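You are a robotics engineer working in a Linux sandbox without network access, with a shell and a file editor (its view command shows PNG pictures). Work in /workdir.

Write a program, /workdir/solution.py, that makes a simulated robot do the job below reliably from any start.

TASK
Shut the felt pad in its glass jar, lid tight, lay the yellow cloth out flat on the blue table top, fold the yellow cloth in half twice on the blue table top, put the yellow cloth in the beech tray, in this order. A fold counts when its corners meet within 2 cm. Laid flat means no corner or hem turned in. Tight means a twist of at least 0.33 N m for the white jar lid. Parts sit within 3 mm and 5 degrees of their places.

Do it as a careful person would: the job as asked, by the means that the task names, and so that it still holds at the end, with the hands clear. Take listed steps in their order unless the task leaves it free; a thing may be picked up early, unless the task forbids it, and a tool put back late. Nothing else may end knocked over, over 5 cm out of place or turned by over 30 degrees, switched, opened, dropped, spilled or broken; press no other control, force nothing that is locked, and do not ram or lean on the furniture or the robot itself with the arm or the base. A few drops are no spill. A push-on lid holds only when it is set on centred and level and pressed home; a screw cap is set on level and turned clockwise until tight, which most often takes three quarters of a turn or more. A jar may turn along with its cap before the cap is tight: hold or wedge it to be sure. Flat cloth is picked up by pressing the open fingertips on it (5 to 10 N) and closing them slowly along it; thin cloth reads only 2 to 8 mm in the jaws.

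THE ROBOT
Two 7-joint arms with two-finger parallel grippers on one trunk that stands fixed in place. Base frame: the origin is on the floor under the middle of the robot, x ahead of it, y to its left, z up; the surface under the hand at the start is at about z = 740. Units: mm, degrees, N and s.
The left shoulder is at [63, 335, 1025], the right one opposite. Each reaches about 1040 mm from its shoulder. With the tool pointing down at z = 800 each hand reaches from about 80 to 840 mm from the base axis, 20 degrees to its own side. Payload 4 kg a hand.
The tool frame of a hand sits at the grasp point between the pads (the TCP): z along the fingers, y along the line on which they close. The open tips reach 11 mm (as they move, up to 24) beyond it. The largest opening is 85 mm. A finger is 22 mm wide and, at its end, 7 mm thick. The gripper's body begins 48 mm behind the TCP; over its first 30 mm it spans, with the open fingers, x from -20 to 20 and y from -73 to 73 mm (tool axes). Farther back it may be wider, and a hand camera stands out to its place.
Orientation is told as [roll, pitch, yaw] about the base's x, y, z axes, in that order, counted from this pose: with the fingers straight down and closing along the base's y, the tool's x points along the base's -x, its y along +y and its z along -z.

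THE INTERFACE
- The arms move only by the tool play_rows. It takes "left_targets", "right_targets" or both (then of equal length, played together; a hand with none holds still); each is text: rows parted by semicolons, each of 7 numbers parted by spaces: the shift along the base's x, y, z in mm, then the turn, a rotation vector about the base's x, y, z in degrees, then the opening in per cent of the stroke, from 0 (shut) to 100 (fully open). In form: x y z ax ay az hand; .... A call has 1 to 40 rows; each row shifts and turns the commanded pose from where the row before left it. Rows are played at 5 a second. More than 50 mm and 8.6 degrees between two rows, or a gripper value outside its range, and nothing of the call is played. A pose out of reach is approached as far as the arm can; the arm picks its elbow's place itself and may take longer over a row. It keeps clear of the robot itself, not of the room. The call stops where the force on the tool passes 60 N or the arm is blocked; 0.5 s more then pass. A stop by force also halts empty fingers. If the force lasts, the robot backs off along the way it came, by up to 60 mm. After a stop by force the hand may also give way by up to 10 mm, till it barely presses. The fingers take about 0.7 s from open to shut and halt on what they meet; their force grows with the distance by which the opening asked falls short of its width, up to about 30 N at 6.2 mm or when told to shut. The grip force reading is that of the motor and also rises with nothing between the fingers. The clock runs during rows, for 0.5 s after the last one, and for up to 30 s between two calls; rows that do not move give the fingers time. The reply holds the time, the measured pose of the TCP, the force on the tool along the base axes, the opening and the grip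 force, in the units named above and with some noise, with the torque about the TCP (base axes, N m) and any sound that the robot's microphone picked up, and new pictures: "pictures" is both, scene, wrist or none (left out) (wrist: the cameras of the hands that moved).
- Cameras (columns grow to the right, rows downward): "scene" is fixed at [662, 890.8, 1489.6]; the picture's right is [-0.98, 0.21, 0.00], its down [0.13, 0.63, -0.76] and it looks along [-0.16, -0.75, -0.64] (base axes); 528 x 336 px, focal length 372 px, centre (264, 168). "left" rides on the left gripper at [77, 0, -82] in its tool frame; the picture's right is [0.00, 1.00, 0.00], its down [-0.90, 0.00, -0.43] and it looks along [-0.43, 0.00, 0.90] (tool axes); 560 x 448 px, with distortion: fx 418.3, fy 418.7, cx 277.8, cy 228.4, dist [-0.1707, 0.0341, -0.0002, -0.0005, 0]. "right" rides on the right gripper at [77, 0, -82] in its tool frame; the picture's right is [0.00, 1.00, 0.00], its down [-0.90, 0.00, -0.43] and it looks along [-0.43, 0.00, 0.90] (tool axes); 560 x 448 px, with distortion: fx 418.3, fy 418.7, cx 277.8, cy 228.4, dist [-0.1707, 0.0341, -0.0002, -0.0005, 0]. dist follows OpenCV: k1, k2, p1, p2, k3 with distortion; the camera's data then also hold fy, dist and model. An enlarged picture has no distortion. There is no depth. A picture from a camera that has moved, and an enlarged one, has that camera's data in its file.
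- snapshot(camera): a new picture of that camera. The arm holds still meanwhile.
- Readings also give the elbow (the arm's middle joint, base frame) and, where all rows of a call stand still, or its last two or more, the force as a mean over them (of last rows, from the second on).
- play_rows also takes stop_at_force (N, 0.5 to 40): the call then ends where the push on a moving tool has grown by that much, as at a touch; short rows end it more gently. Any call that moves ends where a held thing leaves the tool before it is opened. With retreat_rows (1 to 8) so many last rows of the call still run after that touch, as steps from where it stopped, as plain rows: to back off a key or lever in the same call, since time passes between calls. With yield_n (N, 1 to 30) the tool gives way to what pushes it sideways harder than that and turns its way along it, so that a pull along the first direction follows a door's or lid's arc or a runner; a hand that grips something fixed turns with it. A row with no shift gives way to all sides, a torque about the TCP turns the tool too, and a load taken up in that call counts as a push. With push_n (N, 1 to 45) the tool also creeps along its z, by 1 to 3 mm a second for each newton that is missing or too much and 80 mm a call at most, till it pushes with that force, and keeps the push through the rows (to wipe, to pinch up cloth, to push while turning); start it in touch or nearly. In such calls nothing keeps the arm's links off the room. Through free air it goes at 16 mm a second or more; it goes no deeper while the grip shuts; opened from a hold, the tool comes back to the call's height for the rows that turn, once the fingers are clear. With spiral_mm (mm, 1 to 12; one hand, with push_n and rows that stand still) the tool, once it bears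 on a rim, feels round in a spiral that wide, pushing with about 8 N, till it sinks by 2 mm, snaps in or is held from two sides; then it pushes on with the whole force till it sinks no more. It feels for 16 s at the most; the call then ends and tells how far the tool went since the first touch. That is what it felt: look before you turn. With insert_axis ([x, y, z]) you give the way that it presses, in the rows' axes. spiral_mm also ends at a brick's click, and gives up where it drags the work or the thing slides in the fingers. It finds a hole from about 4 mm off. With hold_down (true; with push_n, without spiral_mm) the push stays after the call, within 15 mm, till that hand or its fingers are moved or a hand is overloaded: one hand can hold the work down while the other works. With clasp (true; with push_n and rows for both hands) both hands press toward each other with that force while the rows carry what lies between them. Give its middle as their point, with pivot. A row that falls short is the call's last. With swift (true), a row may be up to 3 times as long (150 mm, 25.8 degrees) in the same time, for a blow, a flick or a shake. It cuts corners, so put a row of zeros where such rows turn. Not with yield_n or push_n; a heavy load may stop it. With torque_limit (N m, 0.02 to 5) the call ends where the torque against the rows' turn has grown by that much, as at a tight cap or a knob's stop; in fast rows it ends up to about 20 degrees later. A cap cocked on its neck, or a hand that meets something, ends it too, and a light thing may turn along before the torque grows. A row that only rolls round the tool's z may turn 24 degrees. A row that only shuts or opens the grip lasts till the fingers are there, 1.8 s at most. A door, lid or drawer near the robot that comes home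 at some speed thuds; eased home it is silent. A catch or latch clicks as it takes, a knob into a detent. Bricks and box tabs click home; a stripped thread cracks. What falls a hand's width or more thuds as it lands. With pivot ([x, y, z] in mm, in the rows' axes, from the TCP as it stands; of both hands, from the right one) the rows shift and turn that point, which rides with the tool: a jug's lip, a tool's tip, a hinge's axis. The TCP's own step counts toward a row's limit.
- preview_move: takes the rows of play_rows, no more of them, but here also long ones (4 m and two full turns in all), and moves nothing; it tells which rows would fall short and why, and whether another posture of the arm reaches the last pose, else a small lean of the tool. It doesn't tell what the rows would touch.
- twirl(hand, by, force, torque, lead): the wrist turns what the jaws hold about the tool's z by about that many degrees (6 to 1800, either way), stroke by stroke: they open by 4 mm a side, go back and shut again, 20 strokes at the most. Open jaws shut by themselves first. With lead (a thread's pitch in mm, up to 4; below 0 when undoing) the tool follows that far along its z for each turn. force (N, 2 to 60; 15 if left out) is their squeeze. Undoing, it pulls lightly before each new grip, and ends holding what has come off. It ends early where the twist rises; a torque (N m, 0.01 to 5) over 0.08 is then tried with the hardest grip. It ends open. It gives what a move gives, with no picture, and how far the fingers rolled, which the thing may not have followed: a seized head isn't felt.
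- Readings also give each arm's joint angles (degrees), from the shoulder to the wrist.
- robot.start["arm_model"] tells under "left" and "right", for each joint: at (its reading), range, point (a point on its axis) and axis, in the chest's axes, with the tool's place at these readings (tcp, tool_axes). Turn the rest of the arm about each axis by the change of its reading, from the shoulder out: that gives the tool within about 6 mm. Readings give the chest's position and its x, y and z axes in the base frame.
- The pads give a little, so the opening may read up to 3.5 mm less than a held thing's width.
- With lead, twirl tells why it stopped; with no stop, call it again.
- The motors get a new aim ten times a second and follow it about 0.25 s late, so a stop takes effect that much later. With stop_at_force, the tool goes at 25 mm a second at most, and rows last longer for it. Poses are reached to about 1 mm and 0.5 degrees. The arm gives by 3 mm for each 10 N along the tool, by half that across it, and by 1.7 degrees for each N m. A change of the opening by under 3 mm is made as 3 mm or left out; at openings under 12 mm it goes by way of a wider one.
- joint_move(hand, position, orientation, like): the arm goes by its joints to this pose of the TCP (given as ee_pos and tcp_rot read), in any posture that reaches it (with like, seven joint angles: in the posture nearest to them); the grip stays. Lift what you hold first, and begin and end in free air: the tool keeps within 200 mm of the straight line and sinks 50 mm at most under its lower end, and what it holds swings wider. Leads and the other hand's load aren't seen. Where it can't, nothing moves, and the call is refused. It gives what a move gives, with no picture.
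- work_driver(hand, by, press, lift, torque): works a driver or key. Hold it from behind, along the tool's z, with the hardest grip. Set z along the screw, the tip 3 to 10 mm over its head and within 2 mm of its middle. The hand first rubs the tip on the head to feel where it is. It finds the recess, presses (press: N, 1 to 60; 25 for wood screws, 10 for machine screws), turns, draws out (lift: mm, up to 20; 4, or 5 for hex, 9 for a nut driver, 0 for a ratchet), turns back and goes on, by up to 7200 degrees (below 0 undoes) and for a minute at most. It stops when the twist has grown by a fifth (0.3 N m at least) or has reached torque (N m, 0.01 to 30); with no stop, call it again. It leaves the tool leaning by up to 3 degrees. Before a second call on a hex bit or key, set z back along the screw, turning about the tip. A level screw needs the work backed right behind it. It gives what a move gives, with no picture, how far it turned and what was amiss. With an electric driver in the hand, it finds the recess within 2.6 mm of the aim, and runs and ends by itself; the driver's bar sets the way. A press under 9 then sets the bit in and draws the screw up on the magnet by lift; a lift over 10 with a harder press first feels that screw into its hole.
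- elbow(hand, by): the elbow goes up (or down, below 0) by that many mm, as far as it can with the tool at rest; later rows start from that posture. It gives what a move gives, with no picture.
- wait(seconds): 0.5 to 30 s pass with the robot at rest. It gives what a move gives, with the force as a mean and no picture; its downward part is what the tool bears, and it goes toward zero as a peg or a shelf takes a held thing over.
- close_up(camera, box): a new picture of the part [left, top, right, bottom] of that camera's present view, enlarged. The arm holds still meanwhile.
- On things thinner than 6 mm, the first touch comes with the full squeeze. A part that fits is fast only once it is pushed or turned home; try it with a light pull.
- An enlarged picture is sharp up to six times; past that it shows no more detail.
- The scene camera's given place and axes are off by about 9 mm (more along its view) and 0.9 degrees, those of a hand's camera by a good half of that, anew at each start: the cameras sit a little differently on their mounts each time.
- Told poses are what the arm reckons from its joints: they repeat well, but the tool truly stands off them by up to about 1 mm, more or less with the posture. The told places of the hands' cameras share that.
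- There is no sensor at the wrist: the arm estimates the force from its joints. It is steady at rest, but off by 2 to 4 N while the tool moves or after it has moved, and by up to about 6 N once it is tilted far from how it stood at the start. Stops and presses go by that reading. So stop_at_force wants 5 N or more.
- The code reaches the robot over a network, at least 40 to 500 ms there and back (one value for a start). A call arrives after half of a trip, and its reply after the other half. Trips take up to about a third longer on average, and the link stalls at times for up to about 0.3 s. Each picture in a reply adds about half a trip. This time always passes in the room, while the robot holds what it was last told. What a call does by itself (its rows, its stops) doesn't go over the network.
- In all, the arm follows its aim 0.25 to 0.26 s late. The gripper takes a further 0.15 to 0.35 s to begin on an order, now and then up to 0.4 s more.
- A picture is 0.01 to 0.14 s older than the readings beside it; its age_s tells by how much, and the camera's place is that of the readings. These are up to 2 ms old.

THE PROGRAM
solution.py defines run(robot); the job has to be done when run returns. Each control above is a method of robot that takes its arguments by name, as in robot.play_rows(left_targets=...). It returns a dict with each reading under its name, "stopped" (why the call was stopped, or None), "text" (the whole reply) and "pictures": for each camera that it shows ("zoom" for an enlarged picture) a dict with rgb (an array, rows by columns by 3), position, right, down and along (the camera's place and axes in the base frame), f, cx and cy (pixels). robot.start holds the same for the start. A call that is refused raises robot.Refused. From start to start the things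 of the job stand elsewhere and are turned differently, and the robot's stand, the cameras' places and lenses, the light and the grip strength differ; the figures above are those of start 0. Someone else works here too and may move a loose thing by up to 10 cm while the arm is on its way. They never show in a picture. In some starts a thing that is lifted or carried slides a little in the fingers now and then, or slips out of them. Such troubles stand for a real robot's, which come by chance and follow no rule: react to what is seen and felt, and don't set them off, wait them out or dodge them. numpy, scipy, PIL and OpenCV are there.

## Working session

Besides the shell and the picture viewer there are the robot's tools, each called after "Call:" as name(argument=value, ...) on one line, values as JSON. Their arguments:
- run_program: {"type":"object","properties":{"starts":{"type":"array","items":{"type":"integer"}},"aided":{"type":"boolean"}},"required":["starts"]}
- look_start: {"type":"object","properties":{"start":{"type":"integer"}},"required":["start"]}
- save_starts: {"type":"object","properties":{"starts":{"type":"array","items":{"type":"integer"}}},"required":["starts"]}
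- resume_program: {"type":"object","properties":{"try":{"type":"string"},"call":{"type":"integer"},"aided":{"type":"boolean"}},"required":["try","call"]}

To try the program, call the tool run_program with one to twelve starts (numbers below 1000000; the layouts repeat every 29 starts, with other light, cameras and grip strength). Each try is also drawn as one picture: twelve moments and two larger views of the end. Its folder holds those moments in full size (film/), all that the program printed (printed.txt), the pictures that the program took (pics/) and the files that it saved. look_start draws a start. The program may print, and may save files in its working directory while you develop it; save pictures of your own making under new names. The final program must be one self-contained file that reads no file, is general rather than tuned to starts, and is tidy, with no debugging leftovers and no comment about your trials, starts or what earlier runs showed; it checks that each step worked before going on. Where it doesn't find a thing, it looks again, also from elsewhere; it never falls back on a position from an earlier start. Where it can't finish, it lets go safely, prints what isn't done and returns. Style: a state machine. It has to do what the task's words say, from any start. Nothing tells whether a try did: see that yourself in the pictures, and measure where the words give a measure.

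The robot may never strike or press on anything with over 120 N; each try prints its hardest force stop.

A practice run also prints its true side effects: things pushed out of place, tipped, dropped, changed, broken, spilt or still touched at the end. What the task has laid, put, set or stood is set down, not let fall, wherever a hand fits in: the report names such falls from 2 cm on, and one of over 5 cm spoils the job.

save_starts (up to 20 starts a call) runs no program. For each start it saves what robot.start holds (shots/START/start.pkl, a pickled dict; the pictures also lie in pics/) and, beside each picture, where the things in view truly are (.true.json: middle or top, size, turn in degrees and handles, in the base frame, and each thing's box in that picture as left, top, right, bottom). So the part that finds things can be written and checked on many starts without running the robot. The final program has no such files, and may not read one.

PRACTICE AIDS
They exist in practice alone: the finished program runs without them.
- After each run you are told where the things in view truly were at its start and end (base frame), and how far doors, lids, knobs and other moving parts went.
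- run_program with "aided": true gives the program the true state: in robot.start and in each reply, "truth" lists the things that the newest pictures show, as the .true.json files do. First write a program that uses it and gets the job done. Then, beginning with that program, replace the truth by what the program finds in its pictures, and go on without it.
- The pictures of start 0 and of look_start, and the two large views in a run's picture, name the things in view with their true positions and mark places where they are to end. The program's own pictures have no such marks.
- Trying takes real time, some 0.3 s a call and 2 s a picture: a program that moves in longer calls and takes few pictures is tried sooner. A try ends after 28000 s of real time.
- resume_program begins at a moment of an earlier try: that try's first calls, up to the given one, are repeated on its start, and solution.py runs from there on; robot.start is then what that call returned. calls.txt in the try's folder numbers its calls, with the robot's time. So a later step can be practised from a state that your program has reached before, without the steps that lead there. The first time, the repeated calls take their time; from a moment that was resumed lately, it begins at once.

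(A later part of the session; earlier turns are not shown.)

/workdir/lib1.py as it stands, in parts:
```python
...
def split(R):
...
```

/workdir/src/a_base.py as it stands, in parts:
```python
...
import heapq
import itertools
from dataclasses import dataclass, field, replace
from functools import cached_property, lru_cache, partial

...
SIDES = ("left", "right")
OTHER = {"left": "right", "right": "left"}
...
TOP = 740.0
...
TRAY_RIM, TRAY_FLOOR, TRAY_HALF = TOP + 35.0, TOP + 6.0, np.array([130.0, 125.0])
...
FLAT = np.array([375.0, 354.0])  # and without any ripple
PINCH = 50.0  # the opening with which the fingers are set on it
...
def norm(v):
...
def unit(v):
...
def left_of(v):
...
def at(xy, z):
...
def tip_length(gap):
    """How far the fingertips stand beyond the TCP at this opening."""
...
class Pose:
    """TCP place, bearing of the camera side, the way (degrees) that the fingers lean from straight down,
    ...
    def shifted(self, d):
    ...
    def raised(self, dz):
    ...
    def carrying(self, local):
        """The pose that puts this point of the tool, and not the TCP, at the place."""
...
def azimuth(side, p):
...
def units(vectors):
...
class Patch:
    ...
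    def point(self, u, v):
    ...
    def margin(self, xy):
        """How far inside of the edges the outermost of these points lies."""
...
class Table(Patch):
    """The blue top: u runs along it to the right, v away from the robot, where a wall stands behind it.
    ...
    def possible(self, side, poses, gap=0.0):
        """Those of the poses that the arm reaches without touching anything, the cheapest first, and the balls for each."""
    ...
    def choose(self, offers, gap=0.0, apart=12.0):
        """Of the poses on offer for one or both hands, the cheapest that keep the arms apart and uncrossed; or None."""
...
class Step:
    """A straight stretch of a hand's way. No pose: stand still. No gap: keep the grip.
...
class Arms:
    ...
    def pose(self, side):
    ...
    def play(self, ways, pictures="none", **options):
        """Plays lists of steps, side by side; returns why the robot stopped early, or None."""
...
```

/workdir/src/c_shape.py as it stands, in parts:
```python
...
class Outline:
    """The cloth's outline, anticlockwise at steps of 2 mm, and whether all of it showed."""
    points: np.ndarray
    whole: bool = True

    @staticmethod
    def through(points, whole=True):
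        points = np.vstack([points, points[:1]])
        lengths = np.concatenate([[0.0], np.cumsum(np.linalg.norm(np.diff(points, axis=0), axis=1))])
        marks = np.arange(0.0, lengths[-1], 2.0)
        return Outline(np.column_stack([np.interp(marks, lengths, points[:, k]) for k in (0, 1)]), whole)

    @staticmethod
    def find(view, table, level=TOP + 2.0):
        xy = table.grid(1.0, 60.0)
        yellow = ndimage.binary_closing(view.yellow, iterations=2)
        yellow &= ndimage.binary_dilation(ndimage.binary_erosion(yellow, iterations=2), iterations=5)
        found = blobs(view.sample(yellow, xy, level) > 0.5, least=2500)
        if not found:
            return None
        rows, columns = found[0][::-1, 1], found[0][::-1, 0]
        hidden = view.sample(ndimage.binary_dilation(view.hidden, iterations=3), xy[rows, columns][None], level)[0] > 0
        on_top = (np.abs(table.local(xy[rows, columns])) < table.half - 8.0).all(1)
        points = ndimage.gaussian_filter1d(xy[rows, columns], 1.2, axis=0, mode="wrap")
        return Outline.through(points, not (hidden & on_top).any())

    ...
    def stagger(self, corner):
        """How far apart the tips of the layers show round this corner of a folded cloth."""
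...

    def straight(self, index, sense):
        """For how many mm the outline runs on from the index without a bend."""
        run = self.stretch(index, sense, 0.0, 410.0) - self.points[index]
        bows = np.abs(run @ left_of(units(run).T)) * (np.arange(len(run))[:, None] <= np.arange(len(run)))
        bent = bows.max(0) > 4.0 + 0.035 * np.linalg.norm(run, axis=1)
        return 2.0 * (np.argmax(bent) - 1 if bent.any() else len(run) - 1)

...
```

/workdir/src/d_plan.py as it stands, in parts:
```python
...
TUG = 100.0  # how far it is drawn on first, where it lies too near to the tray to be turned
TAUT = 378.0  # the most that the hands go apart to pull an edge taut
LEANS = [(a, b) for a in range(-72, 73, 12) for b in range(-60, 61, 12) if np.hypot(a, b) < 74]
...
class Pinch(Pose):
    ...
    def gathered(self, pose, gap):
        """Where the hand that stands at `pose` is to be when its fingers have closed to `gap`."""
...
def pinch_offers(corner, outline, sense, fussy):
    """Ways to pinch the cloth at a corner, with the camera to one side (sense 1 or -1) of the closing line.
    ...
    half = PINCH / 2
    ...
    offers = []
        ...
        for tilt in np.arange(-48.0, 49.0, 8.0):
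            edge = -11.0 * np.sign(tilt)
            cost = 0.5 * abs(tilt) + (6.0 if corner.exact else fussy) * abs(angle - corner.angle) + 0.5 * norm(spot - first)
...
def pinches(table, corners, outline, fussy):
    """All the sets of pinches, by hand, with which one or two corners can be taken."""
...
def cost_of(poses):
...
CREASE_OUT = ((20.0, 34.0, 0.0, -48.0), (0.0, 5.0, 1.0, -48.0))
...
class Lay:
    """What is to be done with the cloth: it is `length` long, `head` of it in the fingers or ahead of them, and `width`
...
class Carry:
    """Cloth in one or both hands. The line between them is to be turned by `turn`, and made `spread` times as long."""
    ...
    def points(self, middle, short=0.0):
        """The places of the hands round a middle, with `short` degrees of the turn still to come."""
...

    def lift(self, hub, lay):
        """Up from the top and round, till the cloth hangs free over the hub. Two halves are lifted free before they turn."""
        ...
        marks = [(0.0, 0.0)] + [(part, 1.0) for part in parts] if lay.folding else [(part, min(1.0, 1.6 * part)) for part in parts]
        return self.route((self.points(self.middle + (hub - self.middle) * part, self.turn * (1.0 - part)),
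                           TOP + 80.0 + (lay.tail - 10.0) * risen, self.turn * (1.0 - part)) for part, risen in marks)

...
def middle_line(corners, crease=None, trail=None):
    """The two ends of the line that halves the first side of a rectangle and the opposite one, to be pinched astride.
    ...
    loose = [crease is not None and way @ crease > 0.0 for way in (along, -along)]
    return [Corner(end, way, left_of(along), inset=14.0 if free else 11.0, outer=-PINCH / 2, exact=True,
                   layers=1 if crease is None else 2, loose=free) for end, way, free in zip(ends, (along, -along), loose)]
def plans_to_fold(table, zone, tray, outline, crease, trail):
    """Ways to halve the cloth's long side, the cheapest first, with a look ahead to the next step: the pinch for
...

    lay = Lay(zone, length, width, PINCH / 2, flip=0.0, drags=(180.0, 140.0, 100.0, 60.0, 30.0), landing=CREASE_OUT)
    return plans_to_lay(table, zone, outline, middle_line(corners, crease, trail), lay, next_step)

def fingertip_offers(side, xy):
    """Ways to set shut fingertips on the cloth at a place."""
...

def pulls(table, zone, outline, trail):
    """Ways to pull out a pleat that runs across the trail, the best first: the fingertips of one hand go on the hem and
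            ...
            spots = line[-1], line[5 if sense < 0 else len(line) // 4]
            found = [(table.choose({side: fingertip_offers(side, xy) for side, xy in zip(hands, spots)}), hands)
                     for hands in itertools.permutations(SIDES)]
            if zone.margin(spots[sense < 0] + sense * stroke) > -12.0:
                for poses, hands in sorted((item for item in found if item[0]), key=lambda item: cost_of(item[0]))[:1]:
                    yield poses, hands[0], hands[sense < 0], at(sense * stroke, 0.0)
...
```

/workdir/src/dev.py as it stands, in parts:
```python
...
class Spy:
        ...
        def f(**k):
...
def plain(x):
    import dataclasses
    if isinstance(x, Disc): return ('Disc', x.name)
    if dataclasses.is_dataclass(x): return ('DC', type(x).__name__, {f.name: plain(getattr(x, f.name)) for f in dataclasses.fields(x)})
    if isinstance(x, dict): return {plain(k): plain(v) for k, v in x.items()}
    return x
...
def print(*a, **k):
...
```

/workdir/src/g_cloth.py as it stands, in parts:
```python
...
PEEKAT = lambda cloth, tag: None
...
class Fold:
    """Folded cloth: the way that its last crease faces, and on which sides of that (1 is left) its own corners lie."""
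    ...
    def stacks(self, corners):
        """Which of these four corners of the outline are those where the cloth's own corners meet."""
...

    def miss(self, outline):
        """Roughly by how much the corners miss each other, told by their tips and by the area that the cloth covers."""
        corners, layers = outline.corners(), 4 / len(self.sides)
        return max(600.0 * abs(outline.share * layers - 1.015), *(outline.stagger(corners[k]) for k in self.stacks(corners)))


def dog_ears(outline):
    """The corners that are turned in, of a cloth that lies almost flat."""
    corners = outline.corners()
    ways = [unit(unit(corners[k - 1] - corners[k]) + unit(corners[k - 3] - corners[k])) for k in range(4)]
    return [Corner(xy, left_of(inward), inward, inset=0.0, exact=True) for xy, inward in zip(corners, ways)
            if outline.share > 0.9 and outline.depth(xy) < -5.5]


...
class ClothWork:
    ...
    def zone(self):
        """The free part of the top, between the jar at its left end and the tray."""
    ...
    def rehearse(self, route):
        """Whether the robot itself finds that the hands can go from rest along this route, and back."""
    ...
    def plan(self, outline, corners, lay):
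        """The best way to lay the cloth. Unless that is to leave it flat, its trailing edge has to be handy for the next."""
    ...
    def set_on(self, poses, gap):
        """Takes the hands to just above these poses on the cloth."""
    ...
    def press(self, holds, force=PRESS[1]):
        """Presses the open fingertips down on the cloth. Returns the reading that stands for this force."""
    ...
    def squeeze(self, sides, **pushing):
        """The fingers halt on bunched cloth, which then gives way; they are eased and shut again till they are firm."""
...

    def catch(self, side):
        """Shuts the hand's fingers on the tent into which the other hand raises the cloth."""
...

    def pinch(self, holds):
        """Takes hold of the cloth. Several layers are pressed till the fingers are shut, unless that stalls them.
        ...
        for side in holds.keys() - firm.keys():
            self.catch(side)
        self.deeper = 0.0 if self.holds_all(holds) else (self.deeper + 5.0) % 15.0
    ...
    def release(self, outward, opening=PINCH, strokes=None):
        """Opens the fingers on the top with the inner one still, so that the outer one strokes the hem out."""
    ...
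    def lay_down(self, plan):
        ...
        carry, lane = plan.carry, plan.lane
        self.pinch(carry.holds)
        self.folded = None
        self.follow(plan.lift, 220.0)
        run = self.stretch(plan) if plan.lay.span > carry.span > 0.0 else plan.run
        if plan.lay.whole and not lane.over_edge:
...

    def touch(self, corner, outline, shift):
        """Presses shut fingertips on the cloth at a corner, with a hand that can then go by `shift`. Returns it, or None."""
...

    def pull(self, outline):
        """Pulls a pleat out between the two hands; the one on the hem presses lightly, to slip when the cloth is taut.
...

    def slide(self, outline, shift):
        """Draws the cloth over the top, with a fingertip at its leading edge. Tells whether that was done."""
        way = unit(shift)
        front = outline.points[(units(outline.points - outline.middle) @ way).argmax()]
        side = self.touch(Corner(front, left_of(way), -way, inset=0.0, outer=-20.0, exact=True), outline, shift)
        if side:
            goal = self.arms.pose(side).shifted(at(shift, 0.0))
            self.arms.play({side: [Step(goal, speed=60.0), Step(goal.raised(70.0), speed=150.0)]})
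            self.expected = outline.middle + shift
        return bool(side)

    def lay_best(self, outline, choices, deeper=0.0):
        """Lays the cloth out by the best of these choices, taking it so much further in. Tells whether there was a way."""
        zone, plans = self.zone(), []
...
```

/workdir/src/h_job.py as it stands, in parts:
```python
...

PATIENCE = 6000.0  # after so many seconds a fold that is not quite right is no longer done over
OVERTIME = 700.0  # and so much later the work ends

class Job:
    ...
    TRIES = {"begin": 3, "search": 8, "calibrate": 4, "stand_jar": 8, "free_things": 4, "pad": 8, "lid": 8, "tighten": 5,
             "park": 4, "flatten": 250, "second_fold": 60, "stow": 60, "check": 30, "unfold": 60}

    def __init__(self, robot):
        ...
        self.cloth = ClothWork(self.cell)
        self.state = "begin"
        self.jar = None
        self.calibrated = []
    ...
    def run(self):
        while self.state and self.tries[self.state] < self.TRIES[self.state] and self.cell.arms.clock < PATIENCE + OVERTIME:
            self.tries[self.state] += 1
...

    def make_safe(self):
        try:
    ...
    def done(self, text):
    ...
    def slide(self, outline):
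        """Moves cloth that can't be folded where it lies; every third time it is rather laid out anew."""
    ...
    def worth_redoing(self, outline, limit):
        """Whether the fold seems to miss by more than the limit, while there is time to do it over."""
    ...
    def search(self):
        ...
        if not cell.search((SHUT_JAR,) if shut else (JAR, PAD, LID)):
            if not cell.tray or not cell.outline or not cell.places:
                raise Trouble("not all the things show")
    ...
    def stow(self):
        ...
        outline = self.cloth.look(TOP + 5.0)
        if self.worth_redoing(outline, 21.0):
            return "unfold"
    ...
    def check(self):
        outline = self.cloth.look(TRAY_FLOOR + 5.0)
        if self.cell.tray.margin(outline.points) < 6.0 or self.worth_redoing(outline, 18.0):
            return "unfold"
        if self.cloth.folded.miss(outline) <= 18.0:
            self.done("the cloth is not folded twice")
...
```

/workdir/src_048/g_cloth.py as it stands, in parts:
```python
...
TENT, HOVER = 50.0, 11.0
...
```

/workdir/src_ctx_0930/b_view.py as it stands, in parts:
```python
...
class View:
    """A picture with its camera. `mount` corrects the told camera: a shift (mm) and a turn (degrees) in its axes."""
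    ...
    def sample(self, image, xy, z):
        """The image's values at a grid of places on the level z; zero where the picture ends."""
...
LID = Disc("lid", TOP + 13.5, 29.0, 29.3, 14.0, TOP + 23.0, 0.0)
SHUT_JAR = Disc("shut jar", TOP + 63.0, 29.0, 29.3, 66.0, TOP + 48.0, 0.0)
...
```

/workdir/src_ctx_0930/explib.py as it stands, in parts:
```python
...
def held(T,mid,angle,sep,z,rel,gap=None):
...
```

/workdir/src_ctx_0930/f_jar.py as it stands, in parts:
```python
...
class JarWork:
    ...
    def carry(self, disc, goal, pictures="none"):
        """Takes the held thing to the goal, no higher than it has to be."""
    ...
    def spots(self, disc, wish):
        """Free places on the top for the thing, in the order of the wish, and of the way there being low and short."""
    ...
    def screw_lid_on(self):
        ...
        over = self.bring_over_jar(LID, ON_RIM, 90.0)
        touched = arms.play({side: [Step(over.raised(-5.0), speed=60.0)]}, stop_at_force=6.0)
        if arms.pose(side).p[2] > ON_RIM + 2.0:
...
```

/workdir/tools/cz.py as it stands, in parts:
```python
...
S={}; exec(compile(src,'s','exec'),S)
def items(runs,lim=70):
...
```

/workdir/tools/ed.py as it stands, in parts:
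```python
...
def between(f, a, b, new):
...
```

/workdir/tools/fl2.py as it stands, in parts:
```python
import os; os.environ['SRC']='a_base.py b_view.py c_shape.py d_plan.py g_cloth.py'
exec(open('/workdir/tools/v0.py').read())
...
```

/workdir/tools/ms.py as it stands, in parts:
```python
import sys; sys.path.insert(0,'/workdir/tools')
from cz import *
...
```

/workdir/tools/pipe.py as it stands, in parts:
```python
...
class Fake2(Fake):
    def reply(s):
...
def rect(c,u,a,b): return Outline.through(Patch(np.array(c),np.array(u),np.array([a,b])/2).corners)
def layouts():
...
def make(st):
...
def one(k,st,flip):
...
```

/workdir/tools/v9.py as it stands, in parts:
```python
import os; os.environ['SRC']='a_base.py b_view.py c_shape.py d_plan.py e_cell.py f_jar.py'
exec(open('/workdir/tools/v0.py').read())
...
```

View /workdir/out/m.png

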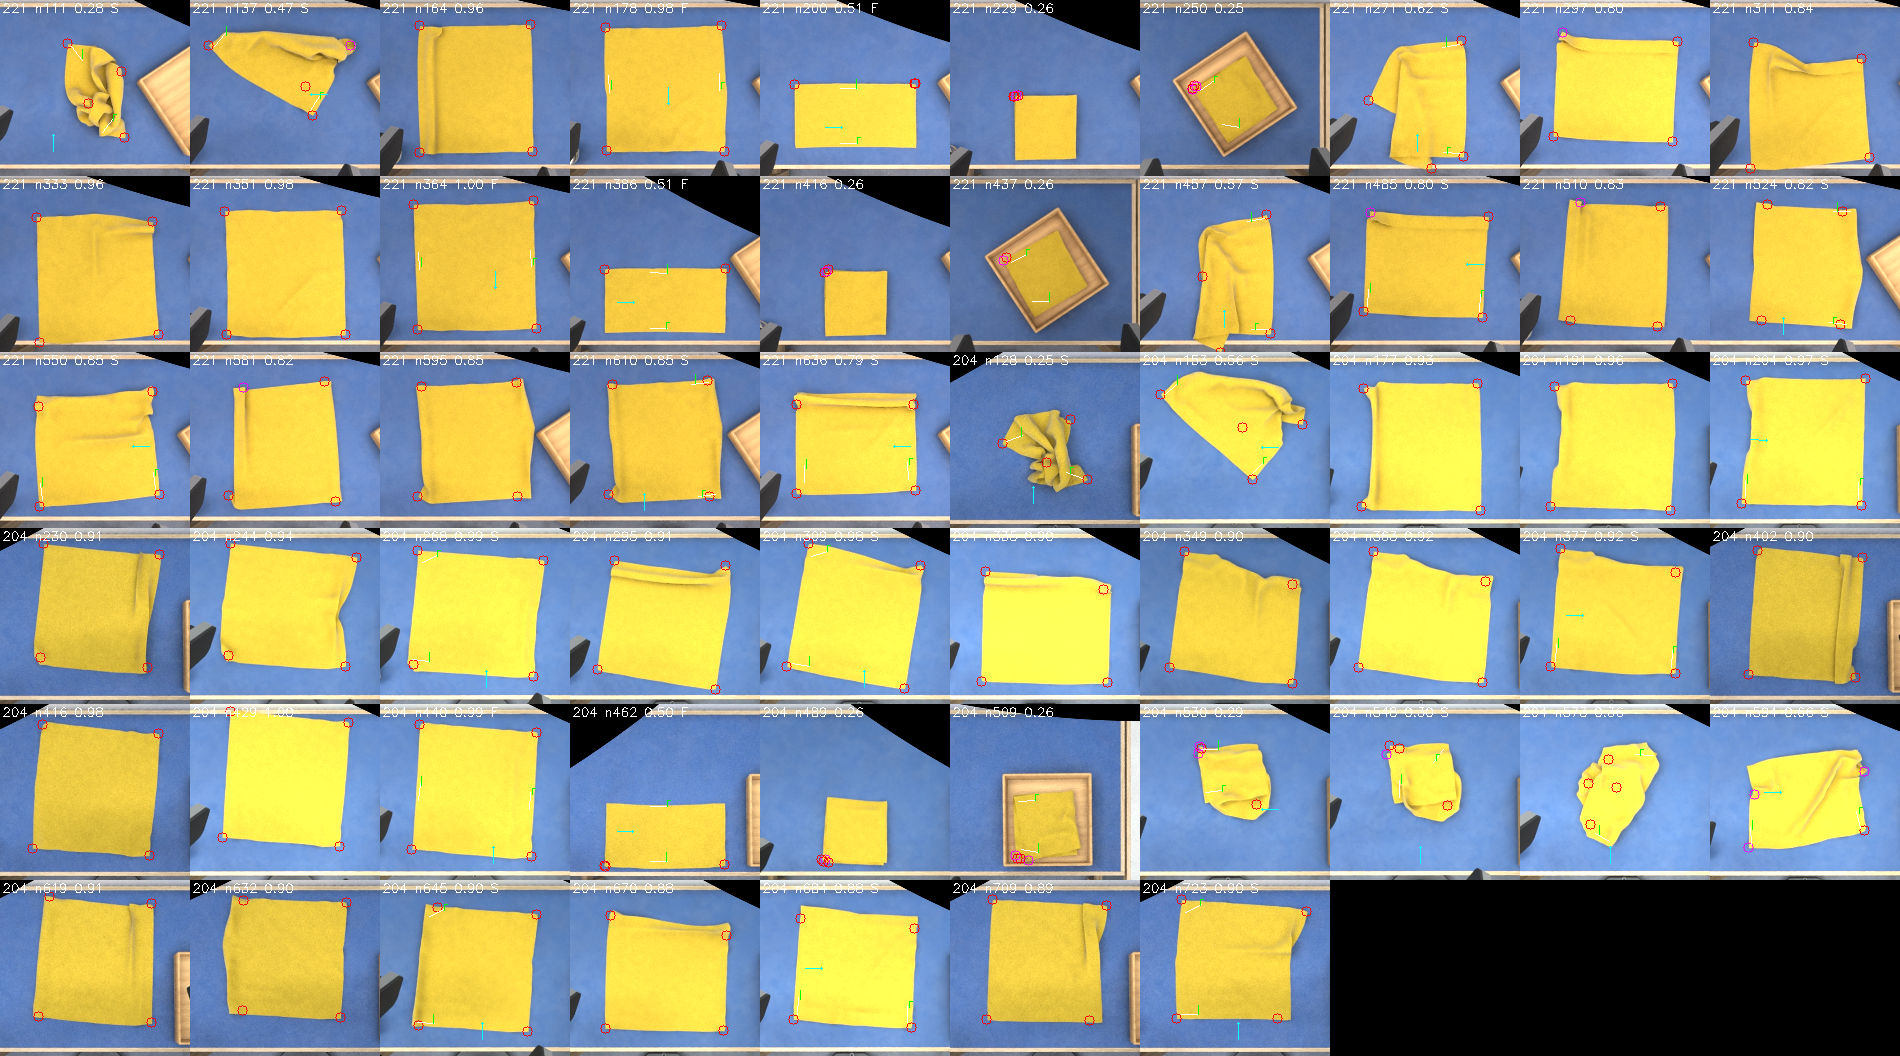

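```bash
cd /workdir; cp -r src src_ctx_1055; sed -n 1,27p src/a_base.py; cat > /tmp/e1.py <<'E'
import sys; sys.path.insert(0,'/workdir/tools'); from ed import *
# tent
sub('d_plan.py','TAUT = 378.0','TENT = 70.0  # how high one hand raises the once folded cloth for the other to catch it\nCATCH = 28.0  # how far from the loose edge it is caught\nTAUT = 378.0')
sub('d_plan.py',"edge = -11.0 * np.sign(tilt)","edge = 0.0 if corner.loose else -11.0 * np.sign(tilt)")
sub('d_plan.py',"inset=14.0 if free else 11.0","inset=CATCH if free else 11.0")
sub('d_plan.py','''    def lift(self, hub, lay):''','''    def tent(self):
        """Poses in which the hand at the crease has raised the cloth, and the other stands astride the ridge; or None."""
        (firm, held), (loose, free) = sorted(self.holds.items(), key=lambda item: item[1].corner.loose)
        out, tilts = unit(free.point - held.point), np.arange(-40.0, 49.0, 8.0)
        foot = held.point + out * np.sqrt(self.span ** 2 - TENT ** 2)
        peaks = [Pose(at(held.point, TOP + 8.0 + TENT), held.heading, out * tilt, 0.5 * abs(tilt - held.lean @ out)) for tilt in tilts]
        feet = [Pose(at(foot, TOP + 7.0 + abs(tilt) / 6.0), free.heading, -out * tilt, 0.5 * abs(tilt - 16.0)) for tilt in tilts]
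        return self.table.choose({firm: [pose.carrying(held.tip) for pose in peaks], loose: [pose.carrying(free.tip) for pose in feet]}, 60.0)

    def lift(self, hub, lay):''')
sub('d_plan.py','''        return self.route((self.points(self.middle + (hub - self.middle) * part, self.turn * (1.0 - part)),
                           TOP + 80.0 + (lay.tail - 10.0) * risen, self.turn * (1.0 - part)) for part, risen in marks)''',
'''        tents = [self.tent() for hold in self.holds.values() if hold.corner.loose]
        route = all(tents) and self.route((self.points(self.middle + (hub - self.middle) * part, self.turn * (1.0 - part)),
                                           TOP + 80.0 + (lay.tail - 10.0) * risen, self.turn * (1.0 - part)) for part, risen in marks)
        return route and tents + route''')
between('g_cloth.py','    def catch(self, side):','    def pinch(self','''    def catch(self, side, tent):
        """Shuts the hand's fingers on the tent into which the other hand raises the cloth."""
        arms = self.arms
        arms.play({OTHER[side]: [Step(tent[OTHER[side]], rows=8), Step(rows=2)], side: [Step(tent[side], 60.0, rows=8), Step(rows=2)]})
        PEEKAT(self, 'tent')
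        arms.play({side: [Step(gap=20.0, rows=2, ramp=True), Step(gap=0.0, rows=4)]})
        self.squeeze([side])

''')
sub('g_cloth.py','def pinch(self, holds):','def pinch(self, holds, tent=None):')
sub('g_cloth.py','self.catch(side)','self.catch(side, tent)')
sub('g_cloth.py','self.pinch(carry.holds)','self.pinch(carry.holds, plan.lift[0])')
# taut first fold
sub('g_cloth.py','if plan.lay.span > carry.span > 0.0 else','if plan.lay.span > carry.span > 0.0 and not plan.lay.folding else')
sub('d_plan.py','lay = Lay(zone, length, width, PINCH / 2, flip=0.0, drags=(180.0, 140.0, 100.0, 60.0, 30.0), landing=CREASE_OUT)',
 'span = FLAT[1] - 20.0 if crease is None else 0.0\n    lay = Lay(zone, length, width, PINCH / 2, span, flip=0.0, drags=(180.0, 140.0, 100.0, 60.0, 30.0), landing=CREASE_OUT)')
# strokes that can be finished
between('d_plan.py','def fingertip_offers','def pulls','''def fingertip_offers(table, side, xy, stroke):
    """Ways to set shut fingertips on the cloth at a place, from which they can go on by the stroke."""
    ends = [Pose(at(xy + stroke, TOP + 3.0 + norm(lean) / 7.0), azimuth(side, xy) + spin_by, lean, norm(lean) + abs(spin_by) / 9.0)
            .carrying([0.0, 0.0, tip_length(0.0)]) for spin_by in (0.0, 70.0, -70.0) for lean in LEANS if norm(lean) < 56.0]
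    return [pose.shifted(at(-stroke, 0.0)) for pose in table.possible(side, ends)[0]]


''')
sub('d_plan.py','''            found = [(table.choose({side: fingertip_offers(side, xy) for side, xy in zip(hands, spots)}), hands)
                     for hands in itertools.permutations(SIDES)]
            if zone.margin(spots[sense < 0] + sense * stroke) > -12.0:
''','''            strokes = stroke * (sense > 0), -stroke * (sense < 0)
            if zone.margin(spots[sense < 0] + sense * stroke) > -12.0:
                found = [(table.choose({job[0]: fingertip_offers(table, *job) for job in zip(hands, spots, strokes)}), hands)
                         for hands in itertools.permutations(SIDES)]
''')
between('g_cloth.py','    def slide(self, outline, shift):','    def lay_best','''    def slide(self, outline, shift):
        """Draws the cloth over the top, with a fingertip at its leading edge. Tells whether that was done."""
        table, way = self.cell.table(), unit(shift)
        spot = outline.points[(units(outline.points - outline.middle) @ way).argmax()] - 23.0 * way
        found = (table.choose({side: fingertip_offers(table, side, spot, shift)}) for side in SIDES)
        side = self.touch(filter(None, found), shift)
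        if side:
            goal = self.arms.pose(side).shifted(at(shift, 0.0))
            self.arms.play({side: [Step(goal, speed=60.0), Step(goal.raised(70.0), speed=150.0)]})
            self.expected = outline.middle + shift
        return bool(side)

''')
between('g_cloth.py','    def touch(self, corner','    def pull(self','''    def touch(self, offers, shift):
        """Presses shut fingertips on the cloth, in the cheapest pose from which they can go by `shift`. Returns the hand, or None."""
        for poses in sorted(offers, key=cost_of):
            (side, pose), = poses.items()
            if self.rehearse([poses, {side: pose.shifted(at(shift, 0.0))}]):
                self.set_on(poses, 0.0)
                self.press(poses)
                return side
        return None

    def sweep(self, corners, outline):
        """Opens the fingers on the cloth at each of the corners, so that the outer one strokes a dog-ear out."""
        for corner in corners:
            offers = [{side: replace(hold.gathered(hold, 0.0), cost=hold.cost) for side, hold in holds.items()}
                      for holds in pinches(self.cell.table(), [corner], outline, 1.0)]
            side = self.touch(offers, -35.0 * corner.inward)
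            if side:
                self.release({side: -corner.inward}, 70.0)

''')
# the top layer's edge
sub('c_shape.py','''at steps of 2 mm, and whether all of it showed."""
    points: np.ndarray
    whole: bool = True
''','''at steps of 2 mm, whether all of it showed, and in which view and on which level."""
    points: np.ndarray
    whole: bool = True
    view: View = None
    level: float = TOP
''')
sub('c_shape.py','''def through(points, whole=True):''','''def through(points, *seen):''')
sub('c_shape.py','''for k in (0, 1)]), whole)''','''for k in (0, 1)]), *seen)''')
sub('c_shape.py','''not (hidden & on_top).any())''','''not (hidden & on_top).any(), view, level)''')
sub('c_shape.py','''    def straight(self''','''    def shortfall(self, corner, inward, along):
        """How far inward of a corner the top layer ends, told by the straight shadow that its edge casts on those below."""
        view, depths, runs = self.view, np.arange(-6.0, 52.0, 0.5), np.arange(14.0, 70.0)[:, None]
        cloth, steps = ndimage.binary_erosion(ndimage.binary_closing(view.yellow, iterations=2)), []
        for slope in np.linspace(-0.24, 0.24, 13):
            xy = corner + (depths + slope * (runs - 6.0))[..., None] * inward + runs[..., None] * along
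            inside = ndimage.minimum_filter1d(view.sample(cloth, xy, self.level), 9) > 0.9
            rises = ndimage.gaussian_filter1d(view.sample(view.light, xy, self.level), 2.0, order=1)
            steps.append(np.percentile(rises * inside, 35, axis=0))
        steps = np.max(steps, axis=0)
        return depths[(steps > 0.01) & (steps == ndimage.maximum_filter1d(steps, 7))].max(initial=0.0)

    def straight(self''')
between('g_cloth.py','    def miss(self, outline):','def dog_ears','''    def miss(self, outline):
        """Roughly by how much the corners miss each other, told by the area that the cloth covers, by the tips that
        stand out, and by where the top layer ends."""
        corners = outline.corners()
        misses = [600.0 * abs(outline.share * 4 / len(self.sides) - 1.015)]
        for k in self.stacks(corners):
            ways = units(corners[[k - 1, k - 3]] - corners[k])
            short = [outline.shortfall(corners[k], *pair) for pair in (ways, ways[::-1])]
            misses += [outline.stagger(corners[k]), norm(short) + 4.0]
        return max(misses)


''')
# jar
sub('f_jar.py','over.raised(-5.0), speed=60.0','over.raised(-11.0), speed=60.0')
sub('h_job.py','''            if not cell.tray or not cell.outline or not cell.places:''','''            if list(cell.places) == [LID] and "the pad is not in the jar" not in self.to_do:
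                cell.places = {SHUT_JAR: cell.places[LID]}
                return "search"
            if not cell.tray or not cell.outline or not cell.places:''')
# real-time patience
sub('h_job.py','''PATIENCE = 6000.0  # after so many seconds a fold that is not quite right is no longer done over
OVERTIME = 700.0  # and so much later the work ends''','''PATIENCE = 20000.0  # after so many seconds of real time a fold that is not quite right is no longer done over
OVERTIME = 2000.0  # and so much later the work ends
MISS = 19.0  # the most by which the corners of a fold may seem to miss each other''')
sub('h_job.py','''"flatten": 250, "second_fold": 60, "stow": 60, "check": 30, "unfold": 60}''','''"flatten": 600, "second_fold": 100, "stow": 100, "check": 60, "unfold": 150}''')
sub('h_job.py','''        self.state = "begin"\n''','''        self.state, self.began = "begin", time.monotonic()\n''')
sub('h_job.py','self.cell.arms.clock < PATIENCE + OVERTIME','self.time_taken() < PATIENCE + OVERTIME')
sub('h_job.py','self.cell.arms.clock < PATIENCE','self.time_taken() < PATIENCE')
sub('h_job.py','''    def make_safe(self):''','''    def time_taken(self):
        return time.monotonic() - self.began

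    def make_safe(self):''')
sub('h_job.py','worth_redoing(outline, 21.0)','worth_redoing(outline, MISS)')
sub('h_job.py','worth_redoing(outline, 18.0)','worth_redoing(outline, MISS)')
sub('h_job.py','miss(outline) <= 18.0','miss(outline) <= MISS')
sub('a_base.py','import itertools\n','import itertools\nimport time\n')
sub('dev.py',"    if isinstance(x, Disc): return ('Disc', x.name)\n","    if isinstance(x, Disc): return ('Disc', x.name)\n    if isinstance(x, View): return None\n")
E
python /tmp/e1.py; grep -n "clock" src/[a-h]_*.py; sed -n '/^class Step/,/def swing/p' src/a_base.py
```

```text
"""Shut the pad in its jar, lay the cloth flat, fold it twice and put it in the tray."""
import contextlib
import heapq
import itertools
from dataclasses import dataclass, field, replace
from functools import cached_property, lru_cache, partial

import cv2
import numpy as np
from scipy import ndimage
from scipy.optimize import least_squares
from scipy.spatial.distance import cdist
from scipy.spatial.transform import Rotation

SIDES = ("left", "right")
OTHER = {"left": "right", "right": "left"}
SHOULDER = {"left": np.array([63.0, 335.0, 1025.0]), "right": np.array([63.0, -335.0, 1025.0])}
UPPER_ARM, FOREARM, WRIST = 420.8, 314.3, 309.5
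STROKE = 85.0
TOP = 740.0
TRAVEL = TOP + 150.0
CAMERA = np.array([77.0, 0.0, -82.0])
UP = np.array([0.0, 0.0, 1.0])
DOWN = [0.0, 0.0, -1.0]
BLUE_TINTS = np.array([-0.28, -0.38])
TRAY_RIM, TRAY_FLOOR, TRAY_HALF = TOP + 35.0, TOP + 6.0, np.array([130.0, 125.0])
TOP_HALF = np.array([500.0, 232.0])
src/a_base.py:339:    def clock(self):
src/a_base.py:340:        return self.reply["clock"]
src/c_shape.py:33:    """The cloth's outline, anticlockwise at steps of 2 mm, whether all of it showed, and in which view and on which level."""
src/c_shape.py:125:        """The four corners of a roughly square-cornered outline, anticlockwise, starting with a long side."""
src/f_jar.py:183:        """Sets the lid on level and turns it clockwise till the jar turns along."""
class Step:
    """A straight stretch of a hand's way. No pose: stand still. No gap: keep the grip.
    The hand turns the short way round, unless it may `unwind` its wrist."""
    pose: Pose = None
    gap: float = None
    speed: float = 230.0
    rows: int = 1
    ramp: bool = False
    unwind: bool = False


def rows_between(start, goal, swing, first_gap, last_gap, count):
    """Rows of shift, turn and opening (mm) from one pose to another, the heading changing by `swing`."""
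    rows, axes = [], start.axes
    for part in np.arange(1, count + 1) / count:
        tool = Pose(goal.p, start.heading + swing * part, start.lean + (goal.lean - start.lean) * part).axes
        rows.append([*(goal.p - start.p) / count, *Rotation.from_matrix(tool @ axes.T).as_rotvec(degrees=True),
                     first_gap + (last_gap - first_gap) * part])
        axes = tool
    return rows


def targets(rows, part):
    """A part of each hand's rows as the robot takes them."""
    def text(row):
        return " ".join(f"{x:.3f}" for x in (*row[:6], np.clip(100.0 * row[6] / STROKE, 0.0, 100.0)))

    return {side + "_targets": "; ".join(map(text, rows[side][part])) for side in rows}


class Arms:
    """Plays ways of one or both hands as rows, and keeps the newest readings."""

    def __init__(self, robot):
        self.robot = robot
        self.reply = robot.start
        self.asked = {side: STROKE for side in SIDES}

    @property
    def clock(self):
        return self.reply["clock"]

    def pose(self, side):
        return read_pose(self.reply, side)

    def gap(self, side):
        return self.reply[side + "_finger_gap"]

    def grip(self, side):
        return self.reply[side + "_grasp_force"]

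    def force(self, side):
        return np.array(self.reply[side + "_contact_force"], float)

    def call(self, control, **arguments):
        try:
            reply = getattr(self.robot, control)(**arguments)
        except self.robot.Refused as refusal:
            raise Trouble(f"{control} was refused: {refusal}")
        if "left_ee_pos" in reply:
            self.reply = reply
        return reply

    def play(self, ways, pictures="none", **options):
        """Plays lists of steps, side by side; returns why the robot stopped early, or None."""
        rows = self._rows(ways)
        self.asked.update({side: rows[side][-1][-1] for side in ways})
        total = len(next(iter(rows.values())))
        for first in range(0, total, 40):
            reply = self.call("play_rows", pictures=pictures if first + 40 >= total else "none",
                              **targets(rows, slice(first, first + 40)), **options)
            if reply["stopped"]:
                return reply["stopped"]
        return None

    def can_play(self, ways):
        """Asks the robot whether its arms could go these ways from where they stand."""
        try:
            return "fall short" not in self.call("preview_move", **targets(self._rows(ways, coarse=True), slice(40)))["text"]
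        except Trouble:
            return False

    def _rows(self, ways, coarse=False):
        now = {side: (self.pose(side), self._spin(side), self.asked[side]) for side in ways}
        rows = {side: [] for side in ways}
        for steps in itertools.zip_longest(*ways.values(), fillvalue=Step()):
            stretches, count = {}, 1
            for side, step in zip(ways, steps):
                start, start_spin, gap = now[side]
                goal = step.pose or start
                bend = wrap(azimuth(side, goal.p) - azimuth(side, start.p))
                swing = bend + spin(side, goal) - start_spin
                swing = swing if step.unwind else wrap(swing)
                now[side] = (goal, start_spin + swing - bend, gap if step.gap is None else step.gap)
                turn = 6.0 * max(norm(row[3:6]) for row in rows_between(start, goal, swing, gap, gap, 6))
                wanted = turn / 45.0 if coarse else max(step.rows, norm(goal.p - start.p) / (step.speed / 5), turn / 7.6)
                count = max(count, int(np.ceil(wanted - 1e-6)))
                stretches[side] = (start, goal, swing, gap if step.ramp else now[side][2], now[side][2])
            for side in ways:
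                rows[side] += rows_between(*stretches[side], count)
        return rows

    def _spin(self, side):
        """The hand's heading from its arm's azimuth, counted on the side that the last joint stands on."""
        pose = self.pose(side)
        joint = self.reply[side + "_joint angles"][6] * (-1.0 if side == "left" else 1.0)
        return joint + wrap(spin(side, pose) - joint)

    def go(self, ways, tolerance=6.0, **options):
        """Plays the ways through free air and makes sure that the hands got to their ends."""
        stopped = self.play(ways, **options)
        goals = {side: [step for step in way if step.pose][-1:] for side, way in ways.items()}
        goals = {side: way for side, way in goals.items() if way}
        if not stopped and self._miss(goals) > tolerance:
            stopped = self.play(goals, **options)
        if stopped or self._miss(goals) > tolerance:
            raise Trouble(stopped or "a hand fell short of its aim")

    def _miss(self, goals):
        misses = [max(norm(way[0].pose.p - self.pose(side).p),
                      np.degrees(Rotation.from_matrix(way[0].pose.axes @ self.pose(side).axes.T).magnitude()))
                  for side, way in goals.items()]
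        return max(misses, default=0.0)

    def twisted(self, side):
        """Whether the arm's joints have drifted far from those of its plain posture."""
        plain = postures(side, [self.pose(side)])[1][0]
        return np.abs(wrap(self.reply[side + "_joint angles"] - plain)).max() > 40.0

    def swing(self, side, pose):
```

```bash
cd /workdir; python - <<'E'
import sys; sys.path.insert(0,'/workdir/tools'); from ed import *
sub('a_base.py','''    @property
    def clock(self):
        return self.reply["clock"]

''','')
E
cat > tools/ms2.py <<'E'
import sys; sys.path.insert(0,'/workdir/tools')
from cz import *
globals().update({k:v for k,v in S.items() if not k.startswith('__')})
two=[];one=[]
for d,r,q,m in items(sys.argv[1:],400):
    if d.startswith('069'): continue
    v=View(r['zoom'],r['view']['mount'],r['view']['cast']); T=Table(*r['top']); tray=q[:,2].min()>745; level=(TRAY_FLOOR if tray else TOP)+5
    o=Outline.find(v,T,level-2*(m>300))
    if o is None or 70<m<300: continue
    c=o.corners()
    if m<70:
        k=int(np.linalg.norm(c-q[:,:2].mean(0),axis=1).argmin()); f=Fold(r['crease'],(np.sign((c[k]-c.mean(0))@left_of(r['crease'])),)); two.append((round(m),round(min(99,f.miss(o))),'T'*int(tray)))
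    elif 0.47<o.share<0.56:
        D=np.sort(cdist(q,q)[np.triu_indices(4,1)]); one.append((round(D[1]),round(min(99,Fold(r['crease'],(1,-1)).miss(o)))))
print(' '.join(f'{a}/{b}{c}' for a,b,c in sorted(two))); print(' '.join(f'{a}/{b}' for a,b in sorted(one)))
E
python tools/ms2.py 06 07; cat tools/pipe.py
```

```text
11/18T 13/10 13/10 13/10T 13/13T 14/14 14/14T 14/99 15/9 15/14 15/17 18/12 18/17 18/20T 19/12 19/20T 21/12 21/19 21/20 22/26 23/22T 24/24 24/24 25/16T 26/30 27/22 28/33T 29/22T 30/18 30/30 32/27 33/27 34/33T 35/34 36/12T 36/37T 37/28 38/40 39/41T 40/41T 41/41T 44/42 45/37T 45/63 56/56 57/65 58/57T 60/32 60/71 62/59 64/67
3/4 3/4 3/4 3/4 3/4 3/11 4/4 4/4 4/4 5/4 5/4 5/4 5/4 5/4 5/4 5/4 5/4 5/4 5/8 5/8 5/9 6/4 6/4 6/5 6/5 7/4 7/4 7/4 7/6 8/10 9/4 9/5 9/8 10/10 11/4 11/4 11/5 11/7 11/8 11/11 11/12 11/12 11/12 11/13 12/8 12/12 12/13 13/4 13/15 13/15 13/15 14/14 15/10 16/4 16/10 16/17 17/18 19/26 20/4 20/38 25/4 26/10 31/35 31/38 33/34 35/4 39/31 39/39 42/40 42/43 45/29 45/47 46/17 53/53 77/7 126/6 207/42
# ideal kinematic run-through per layout
import sys,glob,pickle,os
A=sys.argv[1:]
sys.argv=['x']; exec(open('/workdir/tools/fake.py').read().split("if __name__")[0])
class Fake2(Fake):
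    def reply(s):
        r=Fake.reply(s)
        for h in SIDES: r[h+'_grasp_force']=30.
        return r
def rect(c,u,a,b): return Outline.through(Patch(np.array(c),np.array(u),np.array([a,b])/2).corners)
def layouts():
    have={}
    for d in sorted(glob.glob('/workdir/runs/0[2-9]*')):
        if not os.path.exists(d+'/states.pkl'): continue
        S=pickle.load(open(d+'/states.pkl','rb')); s=int(d.split('start')[1])
        v=[v for v in S.values() if v['state']=='flatten']
        if v: have[s%29]=v[0]
    return have
def make(st):
    st=fancy(st); R=Fake2(); job=Job(R)
    vars(job.cell).update(st['cell']); vars(job).update(st['job'])
    R.P={h:(job.cell.top.rest(h).p,job.cell.top.rest(h).axes) for h in SIDES}; job.cell.arms.reply=R.reply()
    return job
def one(k,st,flip):
    job=make(st); c=job.cloth; T=job.cell.top; Z=c.zone(); P=[]; f=c.lay_down; c.lay_down=lambda p:(P.append(p),f(p)); out=[f'{k:2d} {"uv"[flip]} z{2*Z.half[0]:.0f}']
    dims=FLAT[::-1] if flip else FLAT
    O=rect(Z.point(0,-12),T.u,*dims); c.trail=T.v; t=time.time()

    I=[]; g=Carry.iron
    def spy(*a): r=g(*a); I.append(len(r)); return r
    Carry.iron=spy
    def tell(): p=P[-1]; out.append(f"[{'I%d '%I.pop() if I else ''}{p.carry.span:.0f} t{p.carry.turn:.0f}{'f'*p.flipped} w{wrap(bearing(p.lane.way)-bearing(T.u)):.0f} c{p.cost:.0f} {'/'.join(str(int(norm(h.lean))) for h in p.carry.holds.values())} @{T.local(p.lane.edge).astype(int)}]"); return p
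    try:
        # far hem tucked: needs two lays
        O=rect(Z.point(0,-12),T.u,*dims)
        for i in range(0):
            job.cell.outline=O; c.spread_out(O); p=tell()
            w=CLOTH.sum()-p.lay.length
            if not p.flipped and (p.lane.over_edge or i and abs(p.carry.turn)<10): O=rect(p.lane.edge+p.lane.way*p.lay.length/2,left_of(p.lane.way),w,p.lay.length); break
            O=rect(p.lane.edge+p.lane.way*(p.lay.length/2+13),left_of(p.lane.way),w,p.lay.length-26)
        out.append('F1')
        if not c.fold(O):
            d=c.handy_shift(O)
            if d is None:
                job.cell.outline=O; c.spread_out(O); tell(); return out+['NOFOLD1']
            out.append(f'slide {T.local(T.centre+d).astype(int)} {c.slide(O,d)}'); O=Outline(O.points+d)
            if not c.fold(O): return out+['NOFOLD1']
        p=tell(); O=rect(p.lane.edge+p.lane.way*p.lay.length/2,left_of(p.lane.way),p.lay.width,p.lay.length)
        if not c.fold(O): return out+['NOFOLD2']
        p=tell(); O=rect(p.lane.edge+p.lane.way*p.lay.length/2,left_of(p.lane.way),p.lay.width,p.lay.length)
        direct=len(routes_to_tow(job.cell.table(),O,c.folded.crease,partial(tows,T,job.cell.tray)))
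        out.append(f'direct {direct}')
        if c.tow(O,tugs): O=Outline(O.points+p.lane.way*TUG)
        else: out.append('notug')
        out.append('stow' if c.tow(O,partial(tows,T,job.cell.tray)) else 'NOSTOW')
    except Trouble as e: out.append('TROUBLE '+str(e))
    Carry.iron=g
    return out+[f'{time.time()-t:.0f}s']
if __name__=='__main__':
    L=layouts()
    from multiprocessing import Pool
    with Pool(2) as pool:
        for o in pool.starmap(one,[(k,L[k],f) for k in sorted(L) for f in (0,1) if not A or str(k) in A]): print(' '.join(o))
```

```bash
cd /workdir; tools/b.sh dev.py >/dev/null; time python tools/pipe.py 0 4 7 10 18 21 16 2 2>&1 | cut -c1-200
```

```text
 0 u z532 F1 [332 t90 w90 c121 16/8 @[ -83 -214]] [148 t0f w0 c107 0/8 @[-214 -120]] direct 12 stow 10s
 0 v z532 F1 [332 t0 w90 c67 0/0 @[ -83 -214]] [148 t0f w0 c107 0/8 @[-214 -120]] direct 12 stow 8s
 2 u z530 F1 [332 t-0f w-180 c192 31/24 @[-43 -37]] [149 t45 w-45 c122 0/7 @[-127   -1]] direct 4 stow 14s
 2 v z530 F1 [332 t-0f w-90 c72 0/0 @[-128    3]] [149 t0 w0 c118 24/8 @[-169 -121]] direct 4 stow 12s
 4 u z545 F1 [332 t-67 w-68 c174 8/0 @[-141   40]] [149 t-22 w0 c205 32/0 @[-257  -58]] direct 4 stow 17s
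 4 v z545 F1 [I0 325 t90 w0 c278 24/0 @[-267    0]] NOFOLD1
 7 u z465 F1 [332 t90 w90 c122 8/0 @[-161 -151]] [149 t22f w22 c167 0/8 @[-228   -7]] direct 16 stow 8s
 7 v z465 F1 [332 t0 w90 c49 0/0 @[-161 -209]] [149 t0f w0 c70 0/8 @[-246  -57]] direct 16 stow 6s
10 u z449 F1 slide [44 54] True [332 t90f w-90 c351 24/40 @[-121  -23]] NOFOLD2
10 v z449 F1 [I0 333 t-89 w-180 c375 0/31 @[ -5 -22]] NOFOLD1
16 u z491 F1 [332 t90f w-90 c271 16/32 @[-81 -21]] [149 t-0 w0 c178 0/23 @[-211  -57]] direct 12 stow 8s
16 v z491 F1 [I0 333 t-89 w-180 c353 0/32 @[ -6 -20]] NOFOLD1
18 u z450 F1 [332 t-0 w0 c190 24/31 @[-210  -31]] [149 t45f w-45 c159 8/0 @[-178   13]] direct 8 stow 12s
18 v z450 F1 [332 t-0f w-90 c86 0/0 @[-117  -21]] [149 t-0 w0 c154 0/16 @[-250 -115]] direct 12 stow 8s
21 u z517 F1 [332 t0 w0 c79 0/0 @[-177    0]] [149 t-68 w22 c163 24/0 @[-192  -58]] direct 12 stow 11s
21 v z517 F1 [332 t0 w90 c77 0/0 @[-136 -153]] [149 t0f w0 c110 0/8 @[-205    0]] direct 13 stow 8s
real	1m25.820s
user	2m29.858s
sys	0m7.834s
```

```bash
cd /workdir; cat > /tmp/t.py <<'E'
import sys; sys.argv=['x']; exec(open('/workdir/tools/pipe.py').read().split("if __name__=='__main__':\n    L=")[0])
L=layouts()
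for k in (10,15,24):
  job=make(L[k]); c=job.cloth; T=job.cell.table(); Z=c.zone()
  for edge in ([-121,-23],[-121,-40],[-150,-23]):
    O=rect(T.point(*edge)-T.v*187/2,T.u,354,187)
    for ca,te in ((14,35),(24,60),(28,70)):
        CATCH,TENT=ca,te
        H=pinches(T,middle_line(O.corners(),-T.v),O,1.0)
        p=next(iter(plans_to_fold(T,Z,job.cell.tray,O,-T.v,None)),None)
        print(k,edge,ca,te,[(round(cost_of(h)),[int(norm(x.lean)) for x in h.values()],(lambda t:t and [int(norm(x.lean)) for x in t.values()])(Carry(T,h,0).tent())) for h in H], p and (round(p.cost),round(p.carry.turn)))
E
time python /tmp/t.py
```

```text
10 [-121, -23] 14 35 [(79, [0, 32], None), (79, [0, 32], None), (88, [8, 40], None), (83, [8, 32], None)] None
10 [-121, -23] 24 60 [(79, [0, 32], None), (79, [0, 32], None), (88, [8, 40], None), (83, [8, 32], None)] None
10 [-121, -23] 28 70 [(79, [0, 32], None), (79, [0, 32], None), (88, [8, 40], None), (83, [8, 32], None)] None
10 [-121, -40] 14 35 [(76, [0, 24], None), (76, [0, 24], None), (83, [7, 32], None), (80, [7, 24], None)] None
10 [-121, -40] 24 60 [(76, [0, 24], None), (76, [0, 24], None), (88, [7, 40], None), (83, [7, 32], None)] None
10 [-121, -40] 28 70 [(76, [0, 24], None), (76, [0, 24], None), (88, [7, 40], None), (83, [7, 32], None)] None
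10 [-150, -23] 14 35 [] None
10 [-150, -23] 24 60 [] None
10 [-150, -23] 28 70 [] None
15 [-121, -23] 14 35 [(21, [0, 24], [15, 31]), (21, [0, 24], [15, 31]), (32, [8, 40], [7, 40]), (27, [8, 32], [7, 31])] (214, 0)
15 [-121, -23] 24 60 [(23, [0, 32], [15, 40]), (21, [0, 24], [15, 40]), (28, [0, 40], [0, 40]), (23, [0, 32], [0, 40])] (218, 0)
15 [-121, -23] 28 70 [(23, [0, 32], [15, 40]), (21, [0, 24], [15, 40]), (28, [0, 40], [0, 40]), (23, [0, 32], [0, 31])] (228, 0)
15 [-121, -40] 14 35 [(18, [0, 24], [16, 32]), (18, [0, 24], [16, 32]), (29, [0, 40], [0, 40]), (18, [0, 24], [0, 24])] (211, 0)
15 [-121, -40] 24 60 [(22, [8, 24], [15, 40]), (18, [0, 24], [15, 40]), (29, [0, 40], [0, 40]), (23, [0, 32], [0, 31])] (215, 0)
15 [-121, -40] 28 70 [(22, [8, 24], [16, 40]), (18, [0, 24], [16, 40]), (29, [0, 40], [0, 40]), (23, [0, 32], [0, 32])] (225, 0)
15 [-150, -23] 14 35 [(24, [0, 32], [0, 32]), (24, [0, 31], [0, 32]), (28, [7, 32], [8, 32]), (28, [7, 31], [8, 32])] (216, 0)
15 [-150, -23] 24 60 [(24, [0, 32], None), (24, [0, 31], None), (34, [7, 40], None), (28, [7, 31], None)] None
15 [-150, -23] 28 70 [(24, [0, 32], None), (24, [0, 31], None), (34, [7, 40], None), (28, [7, 31], None)] None
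24 [-121, -23] 14 35 [(15, [0, 24], [15, 24]), (15, [0, 24], [15, 24]), (24, [8, 32], [7, 31]), (15, [0, 24], [7, 24])] (201, 0)
24 [-121, -23] 24 60 [(19, [8, 24], [15, 23]), (15, [0, 24], [15, 23]), (25, [0, 40], [7, 39]), (19, [8, 24], [7, 23])] (198, 0)
24 [-121, -23] 28 70 [(19, [8, 24], [16, 24]), (15, [0, 24], [16, 24]), (29, [8, 40], [8, 40]), (19, [8, 24], [8, 24])] (199, 0)
24 [-121, -40] 14 35 [(14, [7, 15], [16, 16]), (10, [0, 16], [16, 16]), (24, [8, 31], [8, 32]), (15, [0, 24], [8, 24])] (194, 0)
24 [-121, -40] 24 60 [(18, [15, 15], [16, 24]), (10, [0, 16], [16, 24]), (26, [0, 40], [8, 40]), (19, [8, 24], [8, 24])] (195, 0)
24 [-121, -40] 28 70 [(18, [15, 15], [16, 24]), (10, [0, 16], [16, 24]), (30, [8, 40], [8, 40]), (19, [8, 24], [8, 24])] (196, 0)
24 [-150, -23] 14 35 [(16, [0, 23], [15, 23]), (16, [0, 24], [15, 23]), (27, [0, 40], [0, 40]), (16, [0, 24], [0, 23])] (203, 0)
24 [-150, -23] 24 60 [(20, [8, 23], [16, 23]), (16, [0, 24], [16, 23]), (27, [0, 40], [0, 40]), (22, [0, 32], [0, 32])] (200, 0)
24 [-150, -23] 28 70 [(20, [8, 23], [15, 23]), (16, [0, 24], [15, 23]), (27, [0, 40], [0, 40]), (22, [0, 32], [0, 31])] (201, 0)
real	1m6.170s
user	1m4.832s
sys	0m1.512s
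```

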